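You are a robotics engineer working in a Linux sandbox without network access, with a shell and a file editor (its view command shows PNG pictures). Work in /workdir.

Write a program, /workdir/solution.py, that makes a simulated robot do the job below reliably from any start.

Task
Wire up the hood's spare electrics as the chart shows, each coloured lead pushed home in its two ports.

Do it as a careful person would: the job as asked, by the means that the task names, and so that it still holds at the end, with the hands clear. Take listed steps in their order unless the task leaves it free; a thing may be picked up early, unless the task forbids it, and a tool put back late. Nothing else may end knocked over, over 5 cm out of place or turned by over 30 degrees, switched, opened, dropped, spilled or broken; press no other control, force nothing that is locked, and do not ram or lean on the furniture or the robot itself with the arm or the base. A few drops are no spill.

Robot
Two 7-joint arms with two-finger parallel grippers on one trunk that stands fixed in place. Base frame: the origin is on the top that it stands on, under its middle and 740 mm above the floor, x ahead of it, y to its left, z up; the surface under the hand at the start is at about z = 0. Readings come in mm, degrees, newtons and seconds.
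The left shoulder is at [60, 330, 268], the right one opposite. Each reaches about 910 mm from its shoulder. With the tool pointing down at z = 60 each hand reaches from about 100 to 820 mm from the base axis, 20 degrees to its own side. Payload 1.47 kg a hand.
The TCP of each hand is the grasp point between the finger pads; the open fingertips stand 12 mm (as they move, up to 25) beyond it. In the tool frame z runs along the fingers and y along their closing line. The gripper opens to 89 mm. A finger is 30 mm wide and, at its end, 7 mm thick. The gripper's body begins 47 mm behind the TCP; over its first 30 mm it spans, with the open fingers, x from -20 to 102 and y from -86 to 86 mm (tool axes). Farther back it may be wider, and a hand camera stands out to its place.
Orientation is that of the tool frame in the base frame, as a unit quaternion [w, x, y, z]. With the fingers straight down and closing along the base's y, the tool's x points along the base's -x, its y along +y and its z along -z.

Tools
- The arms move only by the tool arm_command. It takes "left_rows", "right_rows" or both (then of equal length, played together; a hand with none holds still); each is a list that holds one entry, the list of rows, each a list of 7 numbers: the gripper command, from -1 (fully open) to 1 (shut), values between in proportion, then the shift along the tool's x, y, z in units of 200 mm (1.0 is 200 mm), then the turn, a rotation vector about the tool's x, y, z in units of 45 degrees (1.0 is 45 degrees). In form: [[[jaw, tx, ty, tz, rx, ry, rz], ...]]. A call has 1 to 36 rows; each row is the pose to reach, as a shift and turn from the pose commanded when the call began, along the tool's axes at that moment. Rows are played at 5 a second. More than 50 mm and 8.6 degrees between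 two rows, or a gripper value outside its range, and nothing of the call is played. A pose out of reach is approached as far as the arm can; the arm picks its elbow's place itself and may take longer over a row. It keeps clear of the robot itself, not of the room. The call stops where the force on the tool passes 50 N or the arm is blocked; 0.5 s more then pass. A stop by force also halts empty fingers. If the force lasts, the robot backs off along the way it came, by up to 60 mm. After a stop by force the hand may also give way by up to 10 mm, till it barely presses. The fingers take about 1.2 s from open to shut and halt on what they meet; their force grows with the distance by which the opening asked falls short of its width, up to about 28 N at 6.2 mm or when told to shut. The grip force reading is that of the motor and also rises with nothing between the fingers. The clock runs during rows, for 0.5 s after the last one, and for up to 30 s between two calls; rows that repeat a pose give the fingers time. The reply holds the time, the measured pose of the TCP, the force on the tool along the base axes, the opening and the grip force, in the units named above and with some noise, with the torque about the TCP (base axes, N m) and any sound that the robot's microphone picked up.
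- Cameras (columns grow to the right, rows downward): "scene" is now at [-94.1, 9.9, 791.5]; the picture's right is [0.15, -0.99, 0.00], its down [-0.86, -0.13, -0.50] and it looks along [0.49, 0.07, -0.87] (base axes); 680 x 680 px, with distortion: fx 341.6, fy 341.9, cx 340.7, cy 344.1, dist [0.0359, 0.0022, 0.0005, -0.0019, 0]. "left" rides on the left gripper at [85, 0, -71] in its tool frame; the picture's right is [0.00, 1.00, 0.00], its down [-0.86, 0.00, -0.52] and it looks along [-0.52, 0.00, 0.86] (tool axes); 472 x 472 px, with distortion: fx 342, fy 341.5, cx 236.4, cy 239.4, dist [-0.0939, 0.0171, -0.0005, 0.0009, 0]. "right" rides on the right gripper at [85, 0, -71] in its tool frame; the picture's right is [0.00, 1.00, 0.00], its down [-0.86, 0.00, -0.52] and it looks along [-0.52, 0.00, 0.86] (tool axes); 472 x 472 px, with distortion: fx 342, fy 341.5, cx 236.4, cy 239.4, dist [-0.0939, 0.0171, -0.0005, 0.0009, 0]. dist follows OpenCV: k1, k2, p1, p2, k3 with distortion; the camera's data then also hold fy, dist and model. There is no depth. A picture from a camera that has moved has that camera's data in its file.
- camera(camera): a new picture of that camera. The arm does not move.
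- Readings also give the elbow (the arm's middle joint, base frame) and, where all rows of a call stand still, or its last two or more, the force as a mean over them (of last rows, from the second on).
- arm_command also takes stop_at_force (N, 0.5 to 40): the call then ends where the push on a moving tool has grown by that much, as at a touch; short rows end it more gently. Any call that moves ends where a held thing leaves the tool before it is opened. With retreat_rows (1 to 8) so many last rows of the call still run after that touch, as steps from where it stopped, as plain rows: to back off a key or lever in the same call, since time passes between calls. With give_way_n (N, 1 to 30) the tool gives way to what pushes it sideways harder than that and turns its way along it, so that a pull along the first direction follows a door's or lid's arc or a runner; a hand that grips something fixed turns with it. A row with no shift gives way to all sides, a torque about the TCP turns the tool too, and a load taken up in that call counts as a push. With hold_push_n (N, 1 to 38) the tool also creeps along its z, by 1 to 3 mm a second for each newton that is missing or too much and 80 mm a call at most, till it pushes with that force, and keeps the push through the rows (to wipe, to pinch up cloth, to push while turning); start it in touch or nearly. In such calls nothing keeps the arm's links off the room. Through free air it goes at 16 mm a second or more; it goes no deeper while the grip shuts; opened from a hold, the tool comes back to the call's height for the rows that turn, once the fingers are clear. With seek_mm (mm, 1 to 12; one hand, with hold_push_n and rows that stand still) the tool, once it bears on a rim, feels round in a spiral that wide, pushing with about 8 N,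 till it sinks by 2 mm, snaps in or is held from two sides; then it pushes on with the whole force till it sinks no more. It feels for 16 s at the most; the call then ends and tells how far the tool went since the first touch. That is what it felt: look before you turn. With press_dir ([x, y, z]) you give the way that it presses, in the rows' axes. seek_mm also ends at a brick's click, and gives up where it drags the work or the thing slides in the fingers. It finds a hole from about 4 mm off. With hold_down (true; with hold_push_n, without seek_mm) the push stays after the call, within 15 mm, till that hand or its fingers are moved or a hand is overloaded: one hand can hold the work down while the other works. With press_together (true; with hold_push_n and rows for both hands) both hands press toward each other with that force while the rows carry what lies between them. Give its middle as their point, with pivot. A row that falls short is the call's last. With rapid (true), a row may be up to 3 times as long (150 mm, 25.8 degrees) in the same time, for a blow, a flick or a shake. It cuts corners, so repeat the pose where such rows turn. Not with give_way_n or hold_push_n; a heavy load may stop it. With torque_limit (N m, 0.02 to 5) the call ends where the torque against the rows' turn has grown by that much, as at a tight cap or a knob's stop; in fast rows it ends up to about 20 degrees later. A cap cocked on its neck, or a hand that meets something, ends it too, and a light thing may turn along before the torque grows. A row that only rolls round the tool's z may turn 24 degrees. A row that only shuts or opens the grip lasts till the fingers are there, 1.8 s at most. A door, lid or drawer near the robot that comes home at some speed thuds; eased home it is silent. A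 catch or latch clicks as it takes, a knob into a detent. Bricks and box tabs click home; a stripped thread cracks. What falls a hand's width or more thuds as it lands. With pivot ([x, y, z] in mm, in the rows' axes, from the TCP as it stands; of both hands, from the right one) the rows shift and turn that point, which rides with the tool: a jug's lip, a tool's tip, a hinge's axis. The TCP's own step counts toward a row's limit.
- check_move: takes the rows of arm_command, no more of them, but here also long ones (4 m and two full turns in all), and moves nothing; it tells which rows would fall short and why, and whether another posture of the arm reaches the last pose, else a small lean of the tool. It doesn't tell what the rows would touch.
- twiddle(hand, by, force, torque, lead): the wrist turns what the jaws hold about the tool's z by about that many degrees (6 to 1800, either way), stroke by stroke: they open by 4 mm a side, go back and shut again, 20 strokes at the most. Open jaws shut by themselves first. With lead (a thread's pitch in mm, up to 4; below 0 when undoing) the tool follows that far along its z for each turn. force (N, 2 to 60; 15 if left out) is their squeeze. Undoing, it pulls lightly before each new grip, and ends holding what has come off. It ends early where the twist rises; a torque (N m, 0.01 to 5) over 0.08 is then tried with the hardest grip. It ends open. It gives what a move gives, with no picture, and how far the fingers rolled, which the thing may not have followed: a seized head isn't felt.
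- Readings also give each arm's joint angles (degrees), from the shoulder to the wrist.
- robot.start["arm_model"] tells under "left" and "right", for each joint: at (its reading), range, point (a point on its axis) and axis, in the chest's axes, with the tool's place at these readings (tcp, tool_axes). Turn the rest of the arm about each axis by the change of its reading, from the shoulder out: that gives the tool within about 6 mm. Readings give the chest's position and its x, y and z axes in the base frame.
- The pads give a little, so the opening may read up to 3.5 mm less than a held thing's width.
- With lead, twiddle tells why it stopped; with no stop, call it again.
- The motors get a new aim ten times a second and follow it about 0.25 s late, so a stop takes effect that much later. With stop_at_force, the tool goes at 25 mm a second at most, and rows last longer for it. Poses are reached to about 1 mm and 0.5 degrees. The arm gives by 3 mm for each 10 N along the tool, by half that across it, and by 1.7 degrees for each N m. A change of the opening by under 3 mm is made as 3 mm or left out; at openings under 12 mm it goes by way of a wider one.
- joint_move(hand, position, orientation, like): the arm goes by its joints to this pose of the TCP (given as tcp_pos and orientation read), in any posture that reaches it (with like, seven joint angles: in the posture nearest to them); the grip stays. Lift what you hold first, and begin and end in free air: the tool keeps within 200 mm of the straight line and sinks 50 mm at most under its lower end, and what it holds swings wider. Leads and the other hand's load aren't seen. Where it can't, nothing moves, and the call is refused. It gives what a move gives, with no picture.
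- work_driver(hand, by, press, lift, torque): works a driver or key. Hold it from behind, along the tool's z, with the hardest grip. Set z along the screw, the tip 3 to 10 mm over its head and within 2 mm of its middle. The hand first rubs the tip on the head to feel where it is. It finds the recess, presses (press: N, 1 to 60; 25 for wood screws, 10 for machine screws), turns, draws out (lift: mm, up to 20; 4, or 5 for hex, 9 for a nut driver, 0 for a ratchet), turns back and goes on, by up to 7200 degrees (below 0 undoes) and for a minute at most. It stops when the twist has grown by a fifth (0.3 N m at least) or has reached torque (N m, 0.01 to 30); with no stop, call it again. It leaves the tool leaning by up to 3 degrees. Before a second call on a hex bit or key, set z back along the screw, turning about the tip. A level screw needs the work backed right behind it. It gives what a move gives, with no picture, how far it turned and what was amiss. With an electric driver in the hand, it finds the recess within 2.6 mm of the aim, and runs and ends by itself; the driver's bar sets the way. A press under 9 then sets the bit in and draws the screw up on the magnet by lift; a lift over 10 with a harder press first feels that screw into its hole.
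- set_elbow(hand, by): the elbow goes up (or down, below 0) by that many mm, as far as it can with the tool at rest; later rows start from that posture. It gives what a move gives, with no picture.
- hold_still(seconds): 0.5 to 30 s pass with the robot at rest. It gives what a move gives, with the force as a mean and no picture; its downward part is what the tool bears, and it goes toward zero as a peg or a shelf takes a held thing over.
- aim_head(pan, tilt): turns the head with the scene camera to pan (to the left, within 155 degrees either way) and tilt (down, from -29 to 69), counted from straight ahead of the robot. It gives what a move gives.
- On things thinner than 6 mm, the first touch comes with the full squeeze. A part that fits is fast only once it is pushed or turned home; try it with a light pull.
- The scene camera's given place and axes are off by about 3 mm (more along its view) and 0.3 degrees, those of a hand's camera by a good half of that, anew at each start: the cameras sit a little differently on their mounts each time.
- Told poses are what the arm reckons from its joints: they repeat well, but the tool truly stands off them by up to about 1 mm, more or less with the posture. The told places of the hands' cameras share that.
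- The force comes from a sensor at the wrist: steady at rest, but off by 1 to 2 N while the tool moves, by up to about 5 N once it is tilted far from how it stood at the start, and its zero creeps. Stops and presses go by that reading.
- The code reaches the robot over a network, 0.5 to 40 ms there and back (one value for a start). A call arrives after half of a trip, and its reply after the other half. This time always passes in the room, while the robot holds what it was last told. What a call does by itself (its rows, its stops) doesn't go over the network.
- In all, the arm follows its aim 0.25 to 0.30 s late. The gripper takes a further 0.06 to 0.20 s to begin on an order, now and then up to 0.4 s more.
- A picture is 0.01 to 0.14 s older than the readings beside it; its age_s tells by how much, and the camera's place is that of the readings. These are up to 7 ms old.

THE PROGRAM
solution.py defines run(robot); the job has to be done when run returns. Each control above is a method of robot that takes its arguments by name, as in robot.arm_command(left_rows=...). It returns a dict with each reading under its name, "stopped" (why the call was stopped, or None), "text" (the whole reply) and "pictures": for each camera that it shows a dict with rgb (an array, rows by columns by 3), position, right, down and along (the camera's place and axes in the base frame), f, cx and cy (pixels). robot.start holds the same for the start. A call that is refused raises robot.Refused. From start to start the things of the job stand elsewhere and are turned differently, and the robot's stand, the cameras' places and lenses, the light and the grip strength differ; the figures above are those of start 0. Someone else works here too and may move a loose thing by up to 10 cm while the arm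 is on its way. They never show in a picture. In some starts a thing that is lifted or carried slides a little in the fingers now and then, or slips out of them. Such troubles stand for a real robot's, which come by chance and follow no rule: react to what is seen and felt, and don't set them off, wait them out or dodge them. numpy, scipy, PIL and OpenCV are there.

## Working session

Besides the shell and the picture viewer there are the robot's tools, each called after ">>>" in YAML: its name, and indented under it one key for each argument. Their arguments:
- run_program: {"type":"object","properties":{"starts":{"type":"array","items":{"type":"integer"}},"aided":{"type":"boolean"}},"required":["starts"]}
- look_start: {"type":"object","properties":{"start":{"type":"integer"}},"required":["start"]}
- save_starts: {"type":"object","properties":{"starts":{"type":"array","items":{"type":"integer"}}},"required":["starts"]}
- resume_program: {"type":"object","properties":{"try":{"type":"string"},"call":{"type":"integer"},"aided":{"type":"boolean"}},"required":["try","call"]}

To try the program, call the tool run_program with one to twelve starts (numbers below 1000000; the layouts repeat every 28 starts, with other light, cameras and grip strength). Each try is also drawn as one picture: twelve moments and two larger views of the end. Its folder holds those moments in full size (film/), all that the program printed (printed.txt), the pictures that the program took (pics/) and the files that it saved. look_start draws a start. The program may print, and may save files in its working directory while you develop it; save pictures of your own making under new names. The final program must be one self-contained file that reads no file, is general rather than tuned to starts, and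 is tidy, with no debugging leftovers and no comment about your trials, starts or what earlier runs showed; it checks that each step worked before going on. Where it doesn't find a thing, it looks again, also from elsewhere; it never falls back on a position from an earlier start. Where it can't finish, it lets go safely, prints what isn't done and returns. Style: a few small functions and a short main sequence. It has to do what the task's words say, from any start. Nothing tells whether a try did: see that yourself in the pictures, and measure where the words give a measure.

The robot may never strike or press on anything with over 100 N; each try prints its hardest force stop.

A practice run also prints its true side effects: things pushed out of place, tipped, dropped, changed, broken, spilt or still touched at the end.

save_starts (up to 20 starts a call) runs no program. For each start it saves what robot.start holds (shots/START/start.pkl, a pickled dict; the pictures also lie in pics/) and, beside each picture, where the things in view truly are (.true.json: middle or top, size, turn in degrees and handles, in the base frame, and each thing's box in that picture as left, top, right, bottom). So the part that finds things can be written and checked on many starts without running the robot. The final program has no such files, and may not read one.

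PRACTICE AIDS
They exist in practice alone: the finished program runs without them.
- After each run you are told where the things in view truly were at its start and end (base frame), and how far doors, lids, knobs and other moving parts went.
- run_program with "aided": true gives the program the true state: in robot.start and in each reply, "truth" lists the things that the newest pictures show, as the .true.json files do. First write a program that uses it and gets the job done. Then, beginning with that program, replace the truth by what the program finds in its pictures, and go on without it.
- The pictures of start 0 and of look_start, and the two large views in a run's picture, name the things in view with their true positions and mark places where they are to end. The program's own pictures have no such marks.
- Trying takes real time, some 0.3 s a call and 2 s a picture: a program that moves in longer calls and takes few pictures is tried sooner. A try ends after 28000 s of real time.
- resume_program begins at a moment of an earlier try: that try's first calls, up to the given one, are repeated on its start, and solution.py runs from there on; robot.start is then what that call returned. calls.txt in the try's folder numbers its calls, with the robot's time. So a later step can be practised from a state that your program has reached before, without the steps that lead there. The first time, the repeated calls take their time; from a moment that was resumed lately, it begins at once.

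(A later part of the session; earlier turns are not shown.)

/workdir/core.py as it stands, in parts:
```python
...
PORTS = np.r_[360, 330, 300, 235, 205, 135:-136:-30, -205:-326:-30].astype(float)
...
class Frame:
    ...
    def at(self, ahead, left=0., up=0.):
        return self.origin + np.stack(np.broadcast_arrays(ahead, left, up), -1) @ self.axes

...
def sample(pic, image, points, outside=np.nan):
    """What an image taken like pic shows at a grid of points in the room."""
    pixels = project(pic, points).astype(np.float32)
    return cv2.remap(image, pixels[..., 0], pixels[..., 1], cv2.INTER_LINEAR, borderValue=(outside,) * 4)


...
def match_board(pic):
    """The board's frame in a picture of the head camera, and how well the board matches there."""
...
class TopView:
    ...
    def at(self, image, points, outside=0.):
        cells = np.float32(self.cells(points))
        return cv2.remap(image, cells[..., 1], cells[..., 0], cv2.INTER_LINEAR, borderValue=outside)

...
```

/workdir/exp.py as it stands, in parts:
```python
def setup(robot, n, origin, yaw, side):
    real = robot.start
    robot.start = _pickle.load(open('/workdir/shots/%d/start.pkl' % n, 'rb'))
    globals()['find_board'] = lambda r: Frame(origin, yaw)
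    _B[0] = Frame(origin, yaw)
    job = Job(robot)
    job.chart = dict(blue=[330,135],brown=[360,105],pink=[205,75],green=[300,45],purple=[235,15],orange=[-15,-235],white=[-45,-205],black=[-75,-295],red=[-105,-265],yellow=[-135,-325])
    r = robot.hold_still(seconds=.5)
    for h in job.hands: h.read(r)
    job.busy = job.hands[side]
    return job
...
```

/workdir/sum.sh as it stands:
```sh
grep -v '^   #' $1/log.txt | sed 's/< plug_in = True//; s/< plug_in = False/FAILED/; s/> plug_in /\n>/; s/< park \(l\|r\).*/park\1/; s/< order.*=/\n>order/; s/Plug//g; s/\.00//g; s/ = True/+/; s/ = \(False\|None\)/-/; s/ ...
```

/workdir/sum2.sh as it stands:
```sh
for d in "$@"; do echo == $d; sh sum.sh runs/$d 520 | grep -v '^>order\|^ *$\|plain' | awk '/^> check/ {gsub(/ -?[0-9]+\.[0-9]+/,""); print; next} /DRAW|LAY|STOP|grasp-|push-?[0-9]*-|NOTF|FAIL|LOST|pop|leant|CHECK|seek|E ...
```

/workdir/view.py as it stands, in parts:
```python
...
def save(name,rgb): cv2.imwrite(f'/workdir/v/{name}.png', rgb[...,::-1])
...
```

```bash
cd /workdir; sed -n 380,720p core.py
```

```text
class Arm:
    """An arm's kinematics, to try out postures before the arm takes them."""

    def __init__(self, model, chest):
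        self.rest, (self.low, self.high) = np.radians(model['at']), np.radians(model['range']).T
        self.points, self.tcp = np.add(model['point'], chest), np.add(model['tcp'], chest)
        self.base, self.axes = self.points[0], model['axis'] / norm(model['axis'], axis=1, keepdims=True)
        self.tool = np.transpose(model['tool_axes'])

    def forward(self, angles):
        """The tool's place and axes, and each joint's place and axis."""
        turned, shift, joints = np.eye(3), np.zeros(3), []
        turns = Rotation.from_rotvec(self.axes * (angles - self.rest)[:, None]).as_matrix()
        for point, axis, turn in zip(self.points, self.axes, turns):
            joints.append((turned @ point + shift, turned @ axis))
            shift, turned = shift + turned @ (point - turn @ point), turned @ turn
        return turned @ self.tcp + shift, turned @ self.tool, *np.swapaxes(joints, 0, 1)

    def pose(self, angles):
        tcp, tool, _, _ = self.forward(angles)
        return tcp, Rotation.from_matrix(tool)

    def azimuth(self, point):
        """The first joint's angle that turns the arm toward a point."""
        return bearing(point - self.base) * self.axes[0, 2]

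    def follow(self, angles, poses, ease=(1,) * 7):
        """The postures that take the tool through poses with the least joint motion; None if out of reach."""
        postures = []
        for goal, facing in poses:
            for _ in range(30):
                tcp, tool, places, axes = self.forward(angles)
                error = np.r_[goal - tcp, 300 * Rotation.from_matrix(facing.as_matrix() @ tool.T).as_rotvec()]
                if norm(error) < 1:
                    break
                jacobian, free = np.vstack([np.cross(axes, tcp - places).T, 300 * axes.T]), np.array(ease, float)
                for _ in range(2):
                    moving = jacobian * free
                    change = free * (moving.T @ np.linalg.solve(moving @ moving.T + 30 * np.eye(6), error))
                    free *= (angles + change > self.low) & (angles + change < self.high)
                angles = np.clip(angles + change / max(1, 3 * abs(change).max()), self.low, self.high)
            else:
                return None
            postures.append(angles)
        return postures

    def postures(self, pose):
        """Upright postures for a pose: the wrist straight or folded over, and wound either way."""
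        azimuth = self.azimuth(pose[0])
        for twist, bend in ((0, 50), (168, -50), (-168, -50)):
            _, tool, _, axes = self.forward(np.radians([azimuth, 10, 0, 120, twist, bend, 0]))
            roll = wrap((bearing(pose[1].apply((0, 1, 0))) - bearing(tool[:, 1])) * np.sign(axes[6, 2]))
            for winding in (roll - 360, roll, roll + 360):
                if abs(winding) < 210:
                    seed = np.radians([azimuth, 10, 0, 120, twist, bend, np.clip(winding, -170, 170)])
                    yield from self.follow(seed, [pose], (1, 1, .4, 1, .3, 1, 1)) or []

    def strain(self, postures, board):
        """How awkward postures are: above 1, the arm comes too near the wall, the chart, the robot or a joint's end."""
        tcp, tool, places, _ = map(np.array, zip(*map(self.forward, postures)))
        elbow = places[:, 3]
        parts = np.array([*np.linspace(elbow, places[:, 5], 4), places[:, 6], tcp, tcp + tool @ (70, 0, -70)])
        radii = np.array([105, 90, 75, 65, 55, 30, 40])[:, None]
        ahead, left, up = np.moveaxis(board.local(parts), -1, 0)
        pole, other, own = (norm((parts - self.base * side)[..., :2], axis=-1) for side in (0, (1, -1, 1), 1))
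        gaps = [np.array([np.maximum(110 + .36 * up - ahead, abs(left) - 300), pole - 25, other - 80]) - radii,
                left + BENCH - np.array([110, 115, 120, 125, 90, 60, 60])[:, None],
                left[0] + BENCH - np.interp(up[0], (490, 525), (140, 110)),
                own[-2:] - 112, np.where(ahead[-2] > 5, up[-2] - 150, 60),
                ((171, 167) - np.degrees(np.abs(postures)[:, [3, 6]])) * (6, 3), (np.degrees(postures)[:, 5] + 89) * 8]
        sideways = np.cross(UP, tcp - self.base)
        swing = abs(np.sum((elbow - self.base) * sideways, -1)) / norm(sideways, axis=-1)
        return max(1 - min(map(np.min, gaps)) / 60, swing.max() / 290)


def folded(posture):
    return abs(posture[4]) > np.pi / 2


def with_wrist(posture, azimuth, shoulder, elbow, bend):
    """An upright posture whose wrist is folded and wound as in another."""
    twist, bend = (168 * np.sign(posture[4]), -bend) if folded(posture) else (0, bend)
    return np.r_[np.radians([azimuth, shoulder, 0, elbow, twist, bend]), np.clip(posture[6], -2.5, 2.5)]


class Hand:
    """One arm with its gripper and camera, working at a board."""

    def __init__(self, robot, side, board):
        self.robot, self.side, self.board, self.opening = robot, side, board, OPENING
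        self.sign = 1 if side == 'left' else -1
        self.arm = Arm(robot.start['arm_model'][side], robot.start['chest position'])
        self.read(robot.start)
        self.camera_error = camera_error(robot.start['pictures'][side], *self.pose, self.width)

    def read(self, reply, aim=None):
        """Take in a reply and note the pose that later rows count from; tells whether the tool got to its aim."""
        position, orientation, angles, force, self.width = (reply[f'{self.side}_{name}'] for name in (
            'tcp_pos', 'orientation', 'joint angles', 'wrist_force', 'gripper_width'))
        self.angles, self.heard = np.radians(angles), reply['text'].partition('heard:')[2].partition('\n')[0]
        self.pose = np.array(position), Rotation.from_quat(np.roll(orientation, -1))
        off = norm(self.pose[0] - aim[0]) if aim else np.inf
        there = off < 16 and not reply['stopped'] and 'commanded pose' not in reply['text']
        self.aim = aim if there and (off < 2 or norm(force) > 6) else self.pose
        return there

    def rows(self, poses):
        origin, back = self.aim[0], self.aim[1].inv()
        return {self.side + '_rows': [[np.r_[1 - self.opening / 44.7, back.apply(p - origin) / 200,
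                                             (back * r).as_rotvec(degrees=True) / 45].tolist() for p, r in poses]]}

    def move(self, *path, opening=None, pace=45, **options):
        """Go straight from pose to pose; tells whether the last one was reached."""
        self.opening = self.opening if opening is None else opening
        steps = steps_along(self.aim, path or [self.aim], pace)
        calls = [steps[k:k + 36] for k in range(0, len(steps), 36)]
        return all(self.read(self.robot.arm_command(**self.rows(call), **options), call[-1]) for call in calls)

    def feel(self, *path, force, pace):
        """Go from pose to pose until something resists; tells whether the last one was reached."""
        return self.move(*path, pace=pace, stop_at_force=force)

    def carry(self, *path):
        """Take what is held along a path, unless its cord catches; tells whether it got there."""
        return self.feel(*path, force=10, pace=10)

    def seek(self, reach):
        """Feel round for a hole ahead, this far to each side, and push into it."""
        self.move(self.pose)
        self.read(self.robot.arm_command(**self.rows([self.aim]), hold_push_n=26, seek_mm=reach, press_dir=[-1, 0, 0]))

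    def rise(self):
        if self.aim[0][2] < CLEAR_Z - 10:
            self.move(raised(self.aim))

    def way_to(self, posture):
        """A clear way to a posture, or None. A wrist swings wide as it is rewound, so it does that in the open."""
        def clear(way):
            between = np.linspace([self.angles, *way[:-1]], way, 7)[1:].reshape(-1, 7)[1:]
            return self.arm.strain(between, self.board) < 1

        azimuth = self.arm.azimuth(self.board.at(-130, 180 * self.sign))
        direct = [[posture]] * int(np.all(abs(posture - self.angles)[[4, 6]] < (1.5, 3.5)))
        detours = [[with_wrist(q, azimuth + turn, *((-7, 117, 72) if folded(q) else (-38, 141, 77)))
                    for q in (self.angles, posture)] + [posture] for turn in (0, -10, -20, 10)]
        return next(filter(clear, direct + detours), None)

    def plan(self, *path):
        """The ways to postures from which the arm can go down a path and up again, the easiest first."""
        choices, top = [], raised(path[0])
        for posture in self.arm.postures(top):
            along = self.arm.follow(posture, steps_along(top, [*path, raised(path[-1])], 45))
            strain = self.arm.strain(along, self.board) if along else np.inf
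            way = strain < 1 and self.way_to(posture)
            if way:
                choices.append((strain + .2 * len(way), way))
        return [way for _, way in sorted(choices, key=first)]

    def go(self, way):
        """Go by the joints from posture to posture; tells whether the last one was reached."""
        for posture in way:
            pose = self.arm.pose(posture)
            try:
                reply = self.robot.joint_move(hand=self.side, position=pose[0].tolist(), like=np.degrees(posture).tolist(),
                                              orientation=np.roll(pose[1].as_quat(), 1).tolist())
            except self.robot.Refused:
                return False
            if not self.read(reply, pose):
                return False
        return True

    def travel(self, *path):
        """Go through free air to above a path's first pose, in a posture that suits the whole path."""
        self.rise()
        return any(self.go(way) and 'fall short' not in self.robot.check_move(**self.rows(path))['text']
                   for rank in range(3) for way in self.plan(*path)[rank:rank + 1])

    def park(self):
        """Draw the hand in, high over its base, where the other arm can pass under it."""
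        self.rise()
        self.go([with_wrist(self.angles, 0, -45, 98, 88)])

    def picture(self, pose):
        """Settle at a pose near by and take a picture."""
        self.move(pose)
        pic = dict(self.robot.camera(camera=self.side)['pictures'][self.side])
        pic['position'] = pic['position'] + self.camera_error @ camera_axes(pic)
        return pic

    def grasp(self, path, radius=PLUG_RADIUS, least=PLUG_RADIUS):
        """Come down along a path and shut; unless something of a radius between these is held, let go."""
        if self.move(at_height(path[0], path[0][0][2] + 42), opening=2 * radius + 10):
            self.feel(*path, force=6, pace=4)
        if np.all(abs(self.aim[0] - path[-1][0]) < (4, 4, 3)):
            self.move(opening=0)
        return self.holds(radius, least) or self.let_go()

    def holds(self, radius=PLUG_RADIUS, least=PLUG_RADIUS):
        return not self.opening and 2 * least - 2.5 < self.width < 2 * radius + 1.3

    def let_go(self):
        """Ease off, open the fingers, draw back from the board's face and rise."""
        back = np.clip(self.board.local(self.pose[0])[0] + 30, 0, 12)
        self.move(self.pose)
        self.move(opening=max(self.opening or self.width + 8, OPENING))
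        if back:
            self.move((self.aim[0] - back * self.board.axes[0], self.aim[1]), pace=6)
        self.move(at_height(self.aim, max(self.aim[0][2], CARRY_Z + 15)), pace=20)
        self.rise()

    def set_down(self, *path):
        """Carry what is held along a path, as far as it goes easily, and lay it on the mat."""
        if path and self.holds(OPENING, CORD_RADIUS):
            self.carry(*path)
        if self.holds(OPENING, CORD_RADIUS):
            self.feel(at_height(self.aim, GRIP_Z + 1), force=6, pace=4)
        self.let_go()


# ---------------------------------------------------------------- handling one plug

def body_hold(plug, run_up=0):
    grip = Frame(plug.middle - GRIP_BACK * heading(plug.yaw), plug.yaw)
    return Hold(grip, PLUG_RADIUS, GRIP_Z - TOUCH_Z, run_up, tilt=plug.tilt)


def loose_holds(view, colour, plug):
    """Holds anywhere along a lead, facing a plug of it or away from that."""
    for grip, radius in view.stretches(colour):
        grip = Frame(grip.origin, grip.yaw + 180 * (grip.local(plug.middle + 30 * heading(plug.yaw))[0] < 0))
        yield from (Hold(grip, radius, CORD_RADIUS / 2, flip=flip) for flip in (0, 180))


def poses(frame, flip, *stations):
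    """The tool at stations (ahead, up) on a frame's axis."""
    return tuple(Frame(frame.at(ahead), frame.yaw + flip).pose(0, 0, up) for ahead, up in stations)


def way_in(hold):
    """Down behind whatever hangs over a plug, forward just above it, which pushes those cords aside, and down."""
    level = poses(hold.grip, hold.flip, (-hold.run_up, SKIM_Z), (0, SKIM_Z), (0, TOUCH_Z + hold.clearance))
    front = hold.grip.at(GRIP_BACK + PLUG_HALF, 0, PLUG_RADIUS)
    return tuple(swung(pose, front, hold.tilt * hold.grip.axes[1]) for pose in level)


def way_out(hold):
    """Back the same way, on until the plug's tip is clear of those cords, and up."""
    back = -hold.run_up - 15
    return poses(hold.grip, hold.flip, (back + 13, GRIP_Z + 4), (back, GRIP_Z + 15), (back, CARRY_Z))


def hoist(place, up, flip=0):
    """With one end of a lead: so high that the other end hangs free over a place, and down till that touches."""
    over = Frame(place.at(40), place.yaw + flip)
    return tuple(over.pose(0, 0, z, 0 if flip else 25) for z in (up, min(up, HANG_Z)))


def way_to_lay(hold, near, far, up):
    """Up and down again, so that a lead's far plug comes to lie at one place and then its near plug at another."""
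    return *way_out(hold), *hoist(far, up, hold.flip), *poses(near, hold.flip, (-40, SKIM_Z + 8))


def port_pose(board, port, gap, grip_z=GRIP_Z):
    """The tool, holding a plug taken at this height a gap short of home. Beside an arm's base it leans away."""
    upright = board.pose(-gap - PLUG_HALF - GRIP_BACK, port, PORT_Z + grip_z - PLUG_RADIUS)
    bases = board.local(ARM_BASES) - (0, port, 0)
    lean = np.interp(norm(bases, axis=1), (115, 190), (20, 0)) @ np.sign(bases[:, 1])
    return swung(upright, board.at(0, port, PORT_Z), lean * board.axes[0])


def way_to_port(board, port, grip_z=GRIP_Z):
    """Over the finished cords, down before a port, up to it, and as far in as a push may go."""
    return at_height(port_pose(board, port, 34), CARRY_Z + 28), *(port_pose(board, port, gap, grip_z) for gap in (26, 20, -7))


def route(hold, board, port):
    return way_in(hold) + way_out(hold) + way_to_port(board, port)


def pick_up(hand, hold):
    """Take a plug, press it on the mat and lift it; gives the tool's height for it lying flat, or None."""
    if hand.grasp(way_in(hold)):
        hand.feel(at_height(hand.aim, TOUCH_Z - 6), force=13, pace=1.5)
        grip_z = GRIP_Z + min(hand.pose[0][2] - way_in(hold)[-1][0][2], .5)
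        if hand.carry(*way_out(hold)) and hand.holds():
            return grip_z
        hand.set_down()


def take_at_port(hand, port, gap):
    """Take hold of the plug in a port: from above or, as when a cord lies across it, from behind."""
    return any(hand.grasp([port_pose(hand.board, port, gap + back, GRIP_Z - 2) for back in way])
               for way in ((0,), (26, 0)))


def press_again(hand, port, gap):
    """Take hold of a plug that stands a gap out of its port and push it in; tells whether there was one."""
    if take_at_port(hand, port, gap + 1):
        hand.feel(port_pose(hand.board, port, -12, GRIP_Z - 2), force=26, pace=2)
        return True
    return False


def push_home(hand, port, grip_z, reach):
    """Push the held plug into a port, feeling this far for the hole if need be; tells whether it snapped in."""
    hand.feel(port_pose(hand.board, port, 4, grip_z), force=9, pace=2)
    for _ in range(2):
        if hand.holds() and hand.board.local(hand.pose[0])[0] > -21 - GRIP_BACK:
            hand.feel(port_pose(hand.board, port, -10, grip_z), force=26, pace=2)
        if hand.holds() and 'snap' not in hand.heard:
            hand.seek(reach)
        if 'snap' in hand.heard:
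            return True
    return False


def deliver(hand, port, grip_z, reach):
    """Carry the held plug to a port and push it home; failing that, lay it down again. Tells whether it is home."""
    origin, approach = hand.aim, way_to_port(hand.board, port, grip_z)[:-1]
    if hand.carry(*approach) and hand.holds():
        snapped = push_home(hand, port, grip_z, reach)
        if not snapped and hand.board.local(hand.pose[0])[0] > -10 - GRIP_BACK:
            hand.let_go()
            snapped = press_again(hand, port, 3) and 'snap' in hand.heard
        if snapped:
            hand.let_go()
            return True
        if not hand.opening:
            hand.move(approach[1], pace=8)
    hand.set_down(at_height(hand.aim, CARRY_Z + 28), at_height(origin, CARRY_Z))
    return False


# ---------------------------------------------------------------- the job

def find_board(robot):
    pic = robot.start['pictures']['scene']
    for pan, tilt in ((0, 55), (30, 55), (-30, 55), (None, None)):
        board, score = match_board(pic)
        if score > .4:
```

```bash
cd /workdir; sed -n 720,1061p core.py
```

```text
        if score > .4:
            return board
        if pan is None:
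            raise Stuck('the board of units was not found')
        robot.aim_head(pan=pan, tilt=tilt)
        pic = robot.camera(camera='scene')['pictures']['scene']


def cover(board, ports, plugs):
    """How badly a lead's cord, once it hangs between its ports, will lie over these plugs."""
    depth = 55 + np.sqrt(max((LEAD_LENGTH / 2 - 54) ** 2 - (np.ptp(ports) / 2) ** 2, 0))
    cord = board.at(*np.linspace([(-45, port) for port in ports], (-depth, np.mean(ports)), 20).T)
    return sum(np.exp(-(norm(cord - plug.middle, axis=-1).min() / 28) ** 2)
               * np.interp(board.local(plug.middle)[0], (-110, -60), (1, 3)) for plug in plugs)


class Job:
    """The two hands at the bench, the ports that they have filled and the loose plugs that they have seen."""

    def __init__(self, robot):
        self.board = find_board(robot)
        self.hands = [Hand(robot, side, self.board) for side in ('left', 'right')]
        self.busy, self.chart, self.tried, self.awkward = None, {}, [], set()
        self.filled, self.sightings = {colour: [] for colour in TONES}, {colour: [] for colour in TONES}

    def call(self, hand):
        """Give the bench to one hand."""
        if hand is not self.busy:
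            self.hands[hand.sign > 0].park()
            self.busy = hand
        return hand

    def able(self, *path):
        """The hands that can go along a path, the better placed one first."""
        def distance(hand):
            return max(norm(position - hand.arm.base) for position, _ in path) - 150 * (hand is self.busy)
        return (hand for hand in sorted(self.hands, key=distance) if hand.plan(*path))

    def send(self, *path):
        """The hand that has gone to above a path that it can follow; None if neither could."""
        return next((hand for hand in self.able(*path) if self.call(hand).travel(*path)), None)

    def read_chart(self):
        for ahead, left in ((-90, 0), (-70, 50), (-120, -30)):
            pose = self.board.pose(ahead, left, 380, 42)
            self.chart = self.send(pose) and match_chart(self.busy.picture(pose), self.board)
            if self.chart:
                return
        raise Stuck('the chart could not be read')

    def measure_ports(self, hand, turn):
        """Correct a hand's frame of the board on the ports of its side, as its own camera sees them."""
        pics = []
        for left in (60, 270 if turn else 130, 170, -40, 110):
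            pose = self.board.pose(-75, left * hand.sign, 125, 25)
            if self.call(hand).travel(pose):
                pics.append(hand.picture(pose))
                board, share = match_ports(self.board, pics, turn) if len(pics) > 1 else (None, 0)
                if share > .6:
                    hand.board = board
                    return board
        raise Stuck('the ports were not found')

    def view_of(self, place, up, height=PLUG_RADIUS):
        """The view from straight above a place, or from as near to that as a hand gets; None if none does."""
        ahead, left, _ = self.board.local(place)
        for inward, turn in product((0, 70, 140), (0, 50, -50, 100, -100)):
            eye = Frame(self.board.at(min(ahead, -25), left - inward * np.sign(left)), self.board.yaw + turn)
            pose = eye.pose(62, 0, up, -16)
            if self.send(pose):
                return TopView(self.busy.picture(pose), self.busy.board, height)

    def look(self, place, up):
        """Look down on a place, and note the loose plugs there."""
        view = self.view_of(place, up)
        for colour in self.undone() if view else ():
            now = view.plugs(colour, self.chart[colour])
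            earlier = [p for p in self.sightings[colour] if all(norm(p.middle - q.middle) > 15 for q in now)
                       and not view.shows(Frame(*p[:2]).at(*np.mgrid[-30:31:30, -30:31:30]))]
            self.sightings[colour] = now + earlier
        return view

    def loose(self, colour, need=SURE):
        return [plug for plug in self.sightings[colour] if plug.score > need]

    def order(self, colours):
        """The order of work in which the finished cords come to lie over the fewest loose plugs."""
        covers = {(a, b): cover(self.board, self.chart[a], self.loose(b)) for a, b in permutations(colours, 2)}
        return min(permutations(colours), key=lambda order: sum(map(covers.get, combinations(order, 2))))

    def times(self, point):
        """How often the fingers have been at a point in vain."""
        return sum(norm((point - other)[:2]) < 12 for other in self.tried)

    def choices(self, colour, plugs):
        """Some plugs, the handiest first, each with a port: near by, and not across the lead's other loose plug."""
        def effort(choice):
            plug, port = choice
            left, *mates = [self.board.local(p.middle)[1] for p in [plug] + self.loose(colour)]
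            across = len(ports) > 1 and any((port - mate) * np.sign(left - mate) < 30 for mate in mates if mate != left)
            return abs(port - left) + 300 * across - 500 * plug.score + 150 * self.times(plug.middle)

        ports = [port for port in self.chart[colour] if port not in self.filled[colour]]
        return sorted((min(product([plug], ports), key=effort) for plug in plugs), key=effort)

    def confirm(self, colour, need):
        """A close view of the handiest plug seen so far, from the side if it is hidden, and the plugs about it."""
        for _ in range(3):
            for plug, _ in self.choices(colour, self.loose(colour, need))[:1]:
                self.sightings[colour] = [p for p in self.sightings[colour] if p is not plug]
                for aside in (0, 100, -100):
                    view = self.look(plug.middle - 20 * heading(plug.yaw) + aside * self.board.axes[1], LOOK_Z)
                    seen = [p for p in view.plugs(colour, self.chart[colour]) if p.score > need] if view else []
                    near = [p for p in seen if norm(p.middle - plug.middle) < 70]
                    if near:
                        return view, near
                    if seen:
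                        break

    def find(self, colour, need):
        """As confirm, with a search of the bench if no plug turns up where one was last seen."""
        side = np.sign(np.mean(self.chart[colour]))
        for spot in None, (-110, 200), (-270, 200), (-110, 30), (-110, 370), (-270, -30), (-270, 430), (-110, -200):
            if spot:
                self.look(self.board.at(spot[0], side * (spot[1] + 80 * (need < SURE))), SURVEY_Z)
            found = self.confirm(colour, need)
            if found:
                return found

    def tilted(self, view, colour, plug):
        """A plug with how far its cord props it up on its tip, which makes it seem to turn as the camera goes by."""
        frame = Frame(*plug[:2])
        seen = [(*frame.local(view.board.at(*view.eye))[1:], 0)]
        for pose in (frame.pose(52, aside, LOOK_Z, -16) for aside in (90, -90)):
            if self.send(pose):
                pic = self.busy.picture(pose)
                seen += [(*frame.local(pic['position'])[1:], wrap(same.yaw - plug.yaw))
                         for same in TopView(pic, self.busy.board).plugs(colour) if norm(same.middle - plug.middle) < 10]
        aside, height, turn = np.transpose(seen)
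        slope = aside / height - np.mean(aside / height)
        return plug._replace(tilt=np.clip(slope @ turn / (slope @ slope + .02), 0, ON_TIP))

    def blocked(self, hold):
        """Whether the units, the plugs in them or the wall leave no room for the hand."""
        fingers = hold.grip.at(*np.mgrid[-18 - hold.run_up:19:9, -22:23:11].reshape(2, -1))
        ahead, left, _ = self.board.local(fingers).T
        body = self.board.local(Frame(hold.grip.at(1.6 * hold.tilt), hold.grip.yaw + hold.flip).at(*OUTLINE.T))
        return (any(np.any((ahead > -42) & (abs(left - port) < 8)) for ports in self.filled.values() for port in ports)
                or np.any((body[:, 0] > -6) & (abs(body[:, 1] - 17) < 440)) or np.any(body[:, 1] < -BENCH))

    def rate(self, view, colour, holds):
        """Those holds for which there is room, each with the trouble that it may give."""
        def trouble(hold):
            repeats = self.times(hold.grip.origin) + self.times(hold.grip.at(-hold.run_up))
            return view.crowding(colour, hold, wired) + .8 * hold.run_up + .05 * hold.flip + 20 * repeats

        wired = [name for name in TONES if self.filled[name]]
        return [(trouble(hold), hold) for hold in holds if not self.blocked(hold)]

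    def open_places(self, colour):
        """Places behind the finished cords, each with the trouble that the robot and other plugs near it may give."""
        crowd = [(hand.arm.base, 290) for hand in self.hands] + [(np.zeros(3), 230)] + [(p, 60) for p in self.tried]
        crowd += [(plug.middle, 90) for other in TONES if other != colour for plug in self.loose(other)]
        return [(sum(max(room - norm((point - other)[:2]), 0) for other, room in crowd), point)
                for point in self.board.at(*np.mgrid[-250:-219:30, -330:331:30].reshape(2, -1))]

    def take(self, view, colour, plug, port, limit):
        """Try to take a plug by its body and push it home, if that gives little enough trouble."""
        for trouble, hold in sorted(self.rate(view, colour, [body_hold(plug), body_hold(plug, 24)]), key=first):
            hand = trouble < limit and self.send(*route(hold, self.board, port))
            if hand:
                grip_z = pick_up(hand, hold)
                if grip_z and deliver(hand, port, grip_z, min(5 + len(self.tried), 10)):
                    self.filled[colour].append(port)
                    self.sightings[colour] = [p for p in self.sightings[colour] if norm(p.middle - plug.middle) > 9]
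                else:
                    self.tried += [plug.middle, hold.grip.at(-hold.run_up)]
                return True
        return False

    def handholds(self, colour, plug, limit):
        """The best places to lift a loose lead by: a single cord near a plug, or else whatever of it is free."""
        for place in (plug.middle - 70 * heading(plug.yaw), plug.middle - 150 * self.board.axes[0]):
            view = self.view_of(place, LOOK_Z + 30, CORD_RADIUS)
            rated = self.rate(view, colour, loose_holds(view, colour, plug)) if view else []
            rated = [(trouble + 3 * hold.radius + norm(hold.grip.origin - plug.middle) / 10, hold) for trouble, hold in rated]
            holds = [hold for trouble, hold in sorted(rated, key=first) if trouble < limit + 15]
            yield from islice((hold for hold in holds if any(self.able(*way_in(hold), *way_out(hold)))), 3)

    def lay_out(self, colour, plug, limit):
        """Try to lift a loose lead clear of the others and lay it down in the open."""
        def effort(pair):
            (trouble, near), (more, far) = pair
            return trouble + more + abs(norm(near - far) - 170) / 2 + norm(near - plug.middle) / 5

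        pairs = sorted(permutations(self.open_places(colour), 2), key=effort)[:60:6]
        for hold in self.handholds(colour, plug, limit):
            for up, pair, turn in product((HANG_Z + 30, 230), pairs, (0, 40, -40)):
                places = [Frame(point, self.board.yaw + turn) for _, point in pair]
                hand = self.send(*way_in(hold), *way_to_lay(hold, *places, up))
                if hand:
                    if hand.grasp(way_in(hold), hold.radius, CORD_RADIUS):
                        hand.set_down(*way_to_lay(hold, *places, up))
                        self.sightings[colour] = [Plug(place.origin, place.yaw, 1) for place in places]
                    self.tried += [plug.middle, hold.grip.origin]
                    return True
        return False

    def lifts(self, colour, port):
        """Ways from a port to one of the lead's ports, high over an open place; as a last resort, the direct way."""
        def effort(choice):
            (trouble, point), goal = choice
            twisted = (self.board.local(point)[1] - goal) * (np.mean(self.chart[colour]) - goal) < 0
            return trouble + abs(norm(point - self.board.at(-55, goal)) - 250) / 2 + 40 * twisted

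        def onward(choice):
            (_, point), goal = choice
            landed = Plug(point, bearing(point - self.board.at(-55, goal)), 1)
            return any(self.able(*route(body_hold(landed), self.board, both - goal)))

        up, both = raised(port_pose(self.board, port, 49)), sum(self.chart[colour])
        choices = sorted(product(self.open_places(colour), self.chart[colour]), key=effort)
        for ((_, point), goal) in islice(filter(onward, choices), 20):
            for more, turn in product((100, 50, 10), (-30 * np.sign(port), 0)):
                yield (up, *hoist(Frame(point, self.board.yaw + turn), HANG_Z + more)), point, goal
        yield (up,), self.board.at(-150, port), both - port

    def draw_out(self, colour):
        """Unplug a lead's one end, lift the whole lead clear, let its other end down in the open and plug in again."""
        port, = self.filled[colour]
        for lift, point, goal in self.lifts(colour, port):
            hand = self.send(port_pose(self.board, port, -1), *lift, *way_to_port(self.board, goal))
            if hand:
                if not take_at_port(hand, port, -1):
                    return False
                if hand.feel(port_pose(hand.board, port, 28, GRIP_Z - 2), force=38, pace=2) and hand.holds():
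                    goal = goal if hand.carry(*lift) else port
                    self.filled[colour] = [goal] * deliver(hand, goal, GRIP_Z - 2, 8)
                else:
                    hand.let_go()
                    self.filled[colour] = [port] * press_again(hand, port, 2)
                    hand.let_go()
                self.sightings[colour] = [Plug(point, self.board.yaw, 1)]
                self.tried.append(point + 20 * self.board.axes[0])
                return True
        return False

    def advance(self, colour, attempt):
        """Take the most promising next step with a lead; tells whether there was one."""
        found = self.find(colour, SURE)
        if not found and self.check(set(self.chart[colour]) - set(self.filled[colour])):
            return True
        if not found and (attempt > 1 or not self.filled[colour]):
            found = self.find(colour, DOUBTFUL)
        view, plugs = found or (None, [])
        if colour in self.awkward:
            plugs = [self.tilted(view, colour, plug) for plug in plugs]
        for limit in np.array([40, 100, 180, 300]) + 15 * attempt:
            if any(self.take(view, colour, plug, port, limit) for plug, port in self.choices(colour, plugs)):
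                return True
            if self.draw_out(colour) if self.filled[colour] else plugs and self.lay_out(colour, plugs[0], limit):
                return True
        return False

    def plug_in(self, colour):
        """Fill one more of a colour's ports; tells whether that was done."""
        self.tried, count = [], len(self.filled[colour])
        for attempt in range(8):
            if not self.advance(colour, attempt) or len(self.filled[colour]) > count:
                break
            self.awkward.add(colour)
        return len(self.filled[colour]) > count

    def wire(self):
        """Fill the empty ports, first on the left and then on the right."""
        for side in (1, -1):
            colours = [colour for colour in self.undone() if np.mean(self.chart[colour]) * side > 0]
            for left in (110, 340) if colours else ():
                self.look(self.board.at(-120, side * left), SURVEY_Z)
            for colour in self.order(colours):
                while colour in self.undone() and self.plug_in(colour):
                    pass

    def owner(self, port):
        return next(colour for colour, ports in self.chart.items() if port in ports)

    def gaps(self, ports):
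        """How much farther than its neighbours each port's plug stands out; infinite where none is seen."""
        gaps = {}
        for group in np.split(PORTS[::-1], 4):
            if any(port in ports for port in group):
                view = self.view_of(self.board.at(-25, group.mean()), LOOK_Z, PORT_Z)
                seen = np.array([view.gap(self.owner(port), port) if view else np.inf for port in group])
                gaps.update(zip(group, seen - np.clip(np.median(seen), -3, 1)))
        return {port: gaps[port] for port in ports}

    def press(self, port, gap):
        """Push on the plug in a port; one that has never snapped in is laid down. Tells whether it is home."""
        hand = self.send(port_pose(self.board, port, 10), port_pose(self.board, port, -7))
        known = port in self.filled[self.owner(port)]
        if not hand or not press_again(hand, port, max(gap, 0) if gap < np.inf else 0):
            return known and gap < FLUSH
        if known or 'snap' in hand.heard:
            hand.let_go()
            return True
        hand.move(port_pose(hand.board, port, 26), pace=4)
        hand.set_down(port_pose(hand.board, port, 130, CARRY_Z - 36))
        return False

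    def check(self, ports):
        """Press on the plugs in some ports, as a tug on a cord can ease one out; tells whether there was one."""
        pressed = False
        for port, gap in self.gaps(ports).items():
            filled = self.filled[self.owner(port)]
            if port in filled or gap < np.inf:
                home, pressed = self.press(port, gap), True
                filled[:] = [other for other in filled if other != port] + [port] * int(home)
        return pressed

    def undone(self):
        return [colour for colour, ports in self.filled.items() if len(ports) < 2]


def run(robot):
    job = None
    try:
        job = Job(robot)
        job.read_chart()
        job.board = job.measure_ports(job.hands[0], turn=2)
        job.measure_ports(job.hands[1], turn=0)
        for _ in range(3):
            job.wire()
            job.check(PORTS)
            if not job.undone():
                break
    except (Stuck, robot.Refused) as trouble:
        print(f'Stopped: {trouble}')
    if job and job.busy:
        job.busy.move(opening=OPENING)
        job.busy.park()
    undone = job.undone() if job else list(TONES)
    print('Not wired: ' + ', '.join(undone) if undone else 'All leads are wired and checked.')
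```

```bash
cd /workdir; ls runs/030_start226 | head -30; ls runs/030_start226/film; sh sum2.sh 030_start260 030_start266 | cut -c1-260 | tail -22; for d in runs/030_start*; do echo $d $(sh sum.sh $d 2000 | grep -o 'LEANT[^ ]*\|leant[^ ]*\|LOST[^ ]*\|press-\?[0-9]*- \|thud\|STOP[0-9]*\|ELBOW#[0-9]* off [0-9]*' | tr '\n' ' '); done
```

```text
calls.txt
film
film.png
log.txt
pics
printed.txt
solution.py
view001.pkl
view002.pkl
view003.pkl
view004.pkl
view005.pkl
view006.pkl
view007.pkl
view008.pkl
view009.pkl
view010.pkl
view011.pkl
view012.pkl
view013.pkl
view014.pkl
view015.pkl
view016.pkl
view017.pkl
view018.pkl
view019.pkl
view020.pkl
view021.pkl
view022.pkl
view023.pkl
00_0s.png
01_48s.png
02_87s.png
03_151s.png
04_265s.png
05_420s.png
06_581s.png
07_817s.png
08_1006s.png
09_1252s.png
10_1467s.png
11_1766s.png
> yellow v34 ((-157,-117 y0) (-156,-154 y0 s0.75)) LAY40#437 rgrasp+ v35 C2@-199,-156:2->(F(-220,-120 y0) F(-250,-270 y0) 460) v36 ((-221,-125 y29)) rgrasp+ push-135+ 
> yellow v39 ((-236,-264 y-112)) DRAW#497 rgrasp+ pop push-325+ ->((-220,-150 y0 s1)) v43 ((-232,-55 y94)) rgrasp+ push-135+ 
> red v46 ((-22,-1 y17) (-43,33 y50 s0.79)) LAY40#554 rgrasp+ v47 C2@-139,-52:2->(F(-220,-120 y0) F(-250,-270 y0) 460) v48 ((-208,-299 y-60)) rgrasp+ push-265+ 
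> red v51 ((-144,-192 y-4 s0.78)) TILT19 DRAW#619 rgrasp+ pop push-105+ ->((-250,-270 y0 s1)) v54 ((-222,-237 y-140)) rgrasp+ push-265+ 
> orange v57 ((-172,-364 y13) (-181,-329 y13 s0.82)) rgrasp+ push-235+ 
> orange v58 ((-148,-381 y-66)) rgrasp+ push-15+ 
> black NOTFOUND OWNPORT -1.75 inf -2.5 -2.5 -0.75 -2.25 -2.25 inf -1.25 -2.25 v68 ((-152,-224 y0 s0.63)) LAY40#758 rgrasp+ v69 C2@-257,-184:2->(F(-220,-180 y0) F(-250,-330 y0) 460) v71 ((-212,-266 y-80)) TILT18 rgrasp+ push-295+ 
> black v74 ((-169,-394 y-48)) rgrasp+ push-75+s 
> check lgrasp+ press330+ lgrasp+ press300+ lgrasp+ press235+ lgrasp+ press205+ lgrasp+ press135+ lgrasp+ press105+ lgrasp+ press75+ lgrasp+ press45+ lgrasp+ press15+ lgrasp+ press-15+ lgrasp+ press-45+ lgrasp+ press-75+ lgrasp+ press-105+ lgrasp+ press-135+ r
== 030_start266
> pink v7 ((-118,155 y15) (-109,124 y-6 s0.89)) LAY40#129 lgrasp+ v8 C2@-241,116:1->(F(-220,180 y0) F(-220,-0 y0) 460) v10 ((-159,113 y-33)) TILT10 lgrasp+ push75+s 
> white v22 ((-86,-98 y17) (-76,-133 y17 s0.87)) rgrasp+ push-45+ 
> white v23 ((-75,-138 y24)) rgrasp+ push-205+s 
> yellow v24 ((-118,-211 y-31 s0.77) (-97,-201 y-40 s0.75)) LAY40#360 lgrasp+ v25 C3@-178,-174:2->(F(-220,-0 y0) F(-220,180 y0) 460) v26 ((-195,-16 y16)) TILT8 rgrasp+ push-135+ 
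> yellow v29 ((-174,137 y86)) DRAW#423 rgrasp+ pop push-135+s ->((-220,60 y0 s1)) v33 ((-206,133 y102)) rgrasp+ push-325+s 
> black NOTFOUND OWNPORT -0.75 inf inf inf 0.0 -1.5 inf inf -0.5 inf v51 ((-75,-242 y-60 s0.58) (-54,-232 y-41 s0.50)) B+0:22 rgrasp-#570 NOTFOUND OWNPORT 0.0 inf inf inf 0.25 -1.25 inf inf -0.5 inf v64 ((-176,-123 y138 s0.50)) B+0:34 rgrasp-#662 v68 ((-75,-24
> black v78 ((-192,119 y84 s0.77)) rgrasp+ push-295+ 
> red v81 ((-80,-62 y-3) (-80,-25 y-9 s0.83)) B+24:25 rgrasp+ push-105+ 
> red v82 ((-57,-70 y38)) DRAW#800 rgrasp+ pop push-265+ ->((-220,-30 y0 s1)) v83 ((-196,-54 y87)) DRAW#829 rgrasp+ pop push-105+ ->((-220,90 y0 s1)) v86 ((-204,65 y104)) rgrasp+ push-265+ 
> orange v89 ((-79,-394 y20) (-91,-360 y20 s0.83)) rgrasp+ push-235+ 
> orange v90 ((-71,-391 y-41)) rgrasp+ push-15+ 
> check lgrasp+ press360+ lgrasp+ press330+ lgrasp+ press300+ lgrasp+ press235+ lgrasp+ press205+ lgrasp+ press135+ lgrasp+ press105+ lgrasp+ press75+ lgrasp+ press45+ lgrasp+ press15+ lgrasp+ press-15+ rgrasp+ press-45+ rgrasp+ press-75+ rgrasp+ press-105+ rg
runs/030_start226
runs/030_start227
runs/030_start228
runs/030_start230
runs/030_start233
runs/030_start236
runs/030_start242
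runs/030_start243
runs/030_start247
runs/030_start251 STOP10
runs/030_start260 ELBOW#110 off 133
runs/030_start266
```

View /workdir/runs/030_start266/film.png

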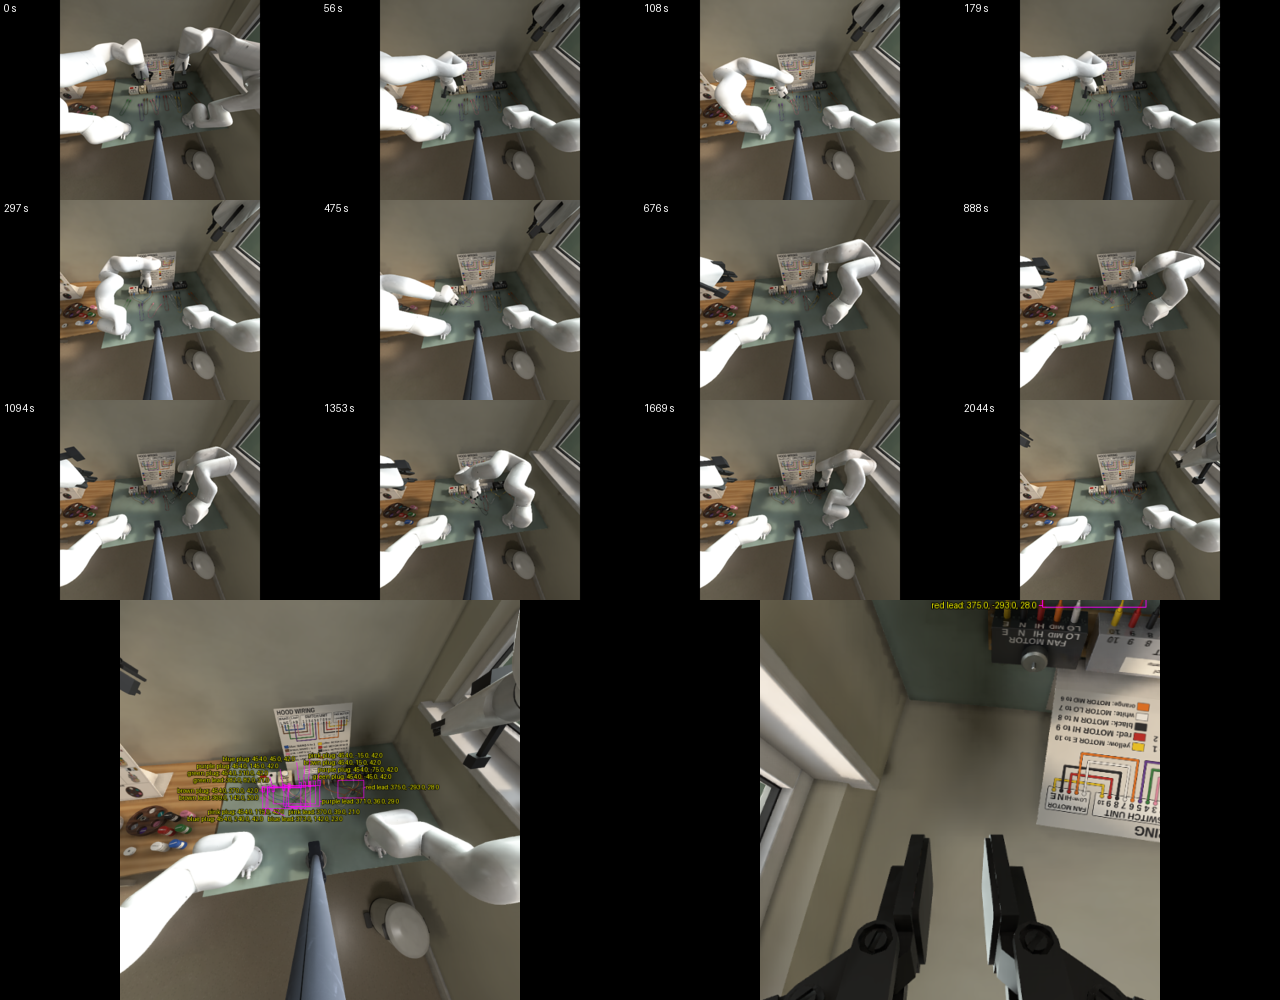

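```bash
cd /workdir; cat dev.py; ls runs/030_start266/pics | tail -8; python -c "
from PIL import Image
print(Image.open('runs/030_start266/film.png').size, Image.open('runs/030_start266/film/'+sorted(__import__('os').listdir('runs/030_start266/film'))[-1]).size)"
```

```text
# ================================================================ development logging (not in the final file)
import pickle as _pickle, time as _time, traceback as _tb, re as _re
_LOG, _N, _T0, _ROBOT = [None], [0, 0], _time.time(), [None]
def _log(*a):
    if _LOG[0] is None: _LOG[0] = open('log.txt', 'w')
    print(*a, file=_LOG[0], flush=True)
def _s(x, B=None):
    B = B or _B[0]
    if isinstance(x, Plug): return 'Plug(%.0f,%.0f y%.0f s%.2f)' % (*B.local(x.middle)[:2], wrap(x.yaw - B.yaw), x.score)
    if isinstance(x, Frame): return 'F(%.0f,%.0f y%.0f)' % (*B.local(x.origin)[:2], wrap(x.yaw - B.yaw))
    if isinstance(x, TopView): return 'view%d' % x.number
    if isinstance(x, Hand): return x.side
    if isinstance(x, Job): return ''
    if isinstance(x, (tuple, list)): return '(' + ' '.join(map(_s, x)) + ')'
    if isinstance(x, (float, np.floating)): return '%.2f' % x
    if isinstance(x, Rotation): return 'y%.0f' % wrap(bearing(-x.as_matrix()[:, 0]) - B.yaw)
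    if isinstance(x, np.ndarray): return str((B.local(x) if x.shape == (3,) else x).round(1).tolist())
    if isinstance(x, dict) and 'rgb' in x: return 'pic'
    return str(x)
_B = [Frame((0, 0), 0)]
class _Robot:
    def __init__(s, r): s._r = r; s.start = r.start; s.Refused = r.Refused
    def __getattr__(s, name):
        def call(**k):
            _N[0] += 1
            try: r = getattr(s._r, name)(**k)
            except s.Refused as e:
                _log('   #%d %s REFUSED %s' % (_N[0], name, e)); raise
            side = k.get('hand') or ('left' if 'left_rows' in k else 'right' if 'right_rows' in k else None)
            if name == 'check_move' and 'fall short' in r['text']: _log('CHECK#%d' % _N[0]); _log('   # check', r['text'][:300])
            if 'heard: pop' in r.get('text', ''): _log('pop')
            if 'left the tool' in r.get('text', ''): _log('LOST#%d' % _N[0])
            if 'leant' in r.get('text', ''): _log('LEANT#%d' % _N[0])
            if side and side + '_tcp_pos' in r:
                extra = [l[:150] for l in r['text'].split('\n') if not l.startswith(('left_', 'right_', 'chest', 'head', 'clock', 'stops so far', 'left joints allow', 'right joints allow'))]
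                R = Rotation.from_quat(np.roll(r[side + '_orientation'], -1))
                _log('   #%d t%.0f %s %s%s %s %s w%.1f F%s j%s el%.0f %s' % (_N[0], r['clock'], side[0].upper(), name[:5], len(k[side + '_rows'][0]) if side + '_rows' in k else '', _s(np.array(r[side + '_tcp_pos'])), _s(R), r[side + '_gripper_width'],
                     np.round(_B[0].axes @ r[side + '_wrist_force']).astype(int).tolist(), np.round(np.array(r[side + '_joint angles'])[1:]).astype(int).tolist(), _B[0].local(np.array(r[side + '_elbow']))[1], ' | '.join(extra)))
            return r
        return call
def _trace(owner, name, quiet=False):
    f = owner[name] if isinstance(owner, dict) else getattr(owner, name)
    def g(*a, **k):
        if not quiet: _log('>', name, *map(_s, a))
        try: r = f(*a, **k)
        except Stuck as e:
            _log('<', name, 'STUCK', e); raise
        _log('<', name, *(map(_s, a) if quiet else ()), '=', _s(r))
        return r
    if isinstance(owner, dict): owner[name] = g
    else: setattr(owner, name, g)
_tv = TopView.__init__
def _tv2(self, pic, board, *a):
    _N[1] += 1; self.number = _N[1]
    _pickle.dump((dict(pic, rgb=cv2.imencode('.png', pic['rgb'])[1]), board.origin, board.yaw, a), open('view%03d.pkl' % _N[1], 'wb'))
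    _tv(self, pic, board, *a)
TopView.__init__ = _tv2
_fb = find_board
def find_board(robot):
    b = _fb(robot); _log('board', b.origin.round(1), round(b.yaw, 2)); _B[0] = b; return b
_mp = match_ports
def match_ports(board, pics, turn):
    b, s = _mp(board, pics, turn); _log('ports', b.origin.round(1), round(b.yaw, 2), round(s, 2)); _B[0] = b if turn else _B[0]; return b, s
def _h(h): return ('B+%.0f' % h.run_up if h.clearance > 2 else 'C%.0f@%.0f,%.0f%s' % (h.radius, *_B[0].local(h.grip.origin)[:2], 'f' * bool(h.flip))) if h else None
for _n in ('plug_in',): _trace(Job, _n)
_ck = Job.check
def _ck2(self, ports):
    _log('> check' if len(ports) > 5 else 'OWNPORT'); return _ck(self, ports)
Job.check = _ck2
for _n in ('order',): _trace(Job, _n, True)
for _n in ('park',): _trace(Hand, _n, True)
_pa = press_again
def press_again(hand, port, gap):
    r = _pa(hand, port, gap); _log('press%.0f%s' % (port, '-' if not r else '+SNAP' if 'snap' in hand.heard else '+')); return r
_ph = push_home
def push_home(hand, port, grip_z, reach):
    n, z = _N[0], hand.pose[0][2]; r = _ph(hand, port, grip_z, reach)
    _log('   # pushed grip_z %.1f dz %.1f calls %d end %s' % (grip_z, hand.pose[0][2] - z, _N[0] - n, _s(hand.pose[0], hand.board)))
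    _log('push%.0f%s%s' % (port, '+' if r else '-', '' if _N[0] - n < 3 else 's' if r and _N[0] - n < 5 else '(seek#%d)' % _N[0])); return r
_gr = Hand.grasp
def _gr2(self, path, *a):
    n = _N[0]; r = _gr(self, path, *a)
    _log('%sgrasp%s' % (self.side[0], '+' if r else '-#%d' % (n + 2))); return r
Hand.grasp = _gr2
_fe = Hand.feel
def _fe2(self, *path, force, pace):
    r = _fe(self, *path, force=force, pace=pace)
    if not r and (force, pace) in ((10, 10), (38, 2)): _log('STOP%d#%d' % (force, _N[0]))
    return r
Hand.feel = _fe2
_fd = Job.find
def _fd2(self, colour, need):
    r = _fd(self, colour, need); _log('find v%d %s' % (r[0].number, _s(r[1])) if r else 'NOTFOUND'); return r
Job.find = _fd2
_hl, _CR = Job.rate, {}
def _hl2(self, view, colour, holds):
    r = _hl(self, view, colour, holds)
    _CR.clear(); _CR.update({_h(h): t for t, h in sorted(r, key=first)[::-1]}); _log('   # holds v%d' % view.number, ' '.join('%s:%.0f' % x for x in sorted(_CR.items(), key=lambda x: x[1])[:12] if 'f' not in x[0])); return r
Job.rate = _hl2
_tl = Job.tilted
def _tl2(self, view, colour, plug):
    r = _tl(self, view, colour, plug); _log(('TILT%.0f' if r.tilt > 4 else '   # tilt %.1f') % r.tilt); return r
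Job.tilted = _tl2
_pu = pick_up
def pick_up(hand, hold):
    if _CR[_h(hold)] > 15: _log('%s:%.0f' % (_h(hold), _CR[_h(hold)]))
    return _pu(hand, hold)
_wp, _LAST = way_to_lay, [None]
def way_to_lay(hold, near, far, up):
    _LAST[0] = hold, near, far, int(up); return _wp(hold, near, far, up)
_sh = Job.lay_out
def _sh2(self, colour, plug, limit):
    _log('LAY%d#%d' % (limit, _N[0])); t = _time.time(); r = _sh(self, colour, plug, limit)
    _log('v%d %s:%.0f->%s' % (_N[1], _h(_LAST[0][0]), _CR.get(_h(_LAST[0][0]), -1), _s(_LAST[0][1:])) if r else 'v%d none' % _N[1]); _log('   # took %.0f' % (_time.time() - t)); return r
Job.lay_out = _sh2
_do = Job.draw_out
def _do2(self, colour):
    if not self.filled[colour]: return _do(self, colour)
    _log('DRAW#%d' % _N[0]); r = _do(self, colour); _log('->' + _s(self.sightings[colour]) if r else 'none'); return r
Job.draw_out = _do2
_gp = TopView.gap
def _gp2(self, colour, port):
    g = _gp(self, colour, port); _log('%s' % g); return g
TopView.gap = _gp2
_mv = Hand.move
def _mv2(self, *path, **k):
    guess = self.arm.follow(self.angles, steps_along(self.aim, path or [self.aim], 45))
    r = _mv(self, *path, **k)
    if r and guess:
        e = norm(self.arm.forward(guess[-1])[2][3] - self.arm.forward(self.angles)[2][3])
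        if e > 70: _log('ELBOW#%d off %.0f' % (_N[0], e))
    return r
Hand.move = _mv2
_run = run
def run(robot):
    try: _run(_Robot(robot))
    except Exception:
        _log(_tb.format_exc()); print(_tb.format_exc()[-600:])
    _log('real %.0f s' % (_time.time() - _T0))
982_right.json
982_right.png
989_right.json
989_right.png
993_right.json
993_right.png
998_left.json
998_left.png
(1280, 1000) (640, 400)
```

```bash
cd /workdir; cat > ver.py <<'E'
"""ver.py RUNPREFIX: the row of ports, laid flat, from each run's last check pictures."""
import sys, glob, json, os, numpy as np, cv2
from PIL import Image
import core
def load(f):
    p = json.load(open(f[:-4] + '.json')); p = {k: (np.array(v) if isinstance(v, list) else v) for k, v in p.items()}
    p['rgb'] = np.array(Image.open(f).convert('RGB')); return p
out = []
for d in sorted(sum((glob.glob('runs/%s*' % a) for a in sys.argv[1:]), [])):
    fs = sorted(glob.glob(d + '/pics/*.png'), key=lambda f: int(os.path.basename(f).split('_')[0]))
    sc = [f for f in fs if 'scene' in f]
    n = int(d.split('start')[1]) % 28
    if sc: B, _ = core.match_board(load(sc[0]))
    else:
        import pickle; B, _ = core.match_board(pickle.load(open('shots/%d/start.pkl' % n, 'rb'))['pictures']['scene'])
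    pics = [load(f) for f in fs if 'scene' not in f][-4:]
    a, v = np.mgrid[32:-62:-.6, 385:-350:-.6]
    img = np.zeros(a.shape + (3,), np.uint8)
    groups = np.split(core.PORTS[::-1], 4)
    for g, p in zip(groups, pics):
        s = core.sample(p, p['rgb'], B.at(a, v, np.where(a > 0, 72, 42)), 0)
        m = (v > g.min() - 36) & (v < g.max() + 16 + 20 * (g.max() in (-205, 135, 360)))
        img[m] = s[m]
    img = np.clip(img * (150 / max(np.percentile(img, 85), 1)), 0, 255).astype(np.uint8)
    cv2.putText(img, d[5:], (2, 150), 0, .45, (255, 255, 0))
    out.append(img)
for k in range(0, len(out), 6):
    Image.fromarray(np.vstack(out[k:k + 6])).save('v/ver%d.png' % (k // 6))
E
python ver.py 030_; ls v/ver*
```

```text
v/ver0.png
v/ver1.png
```

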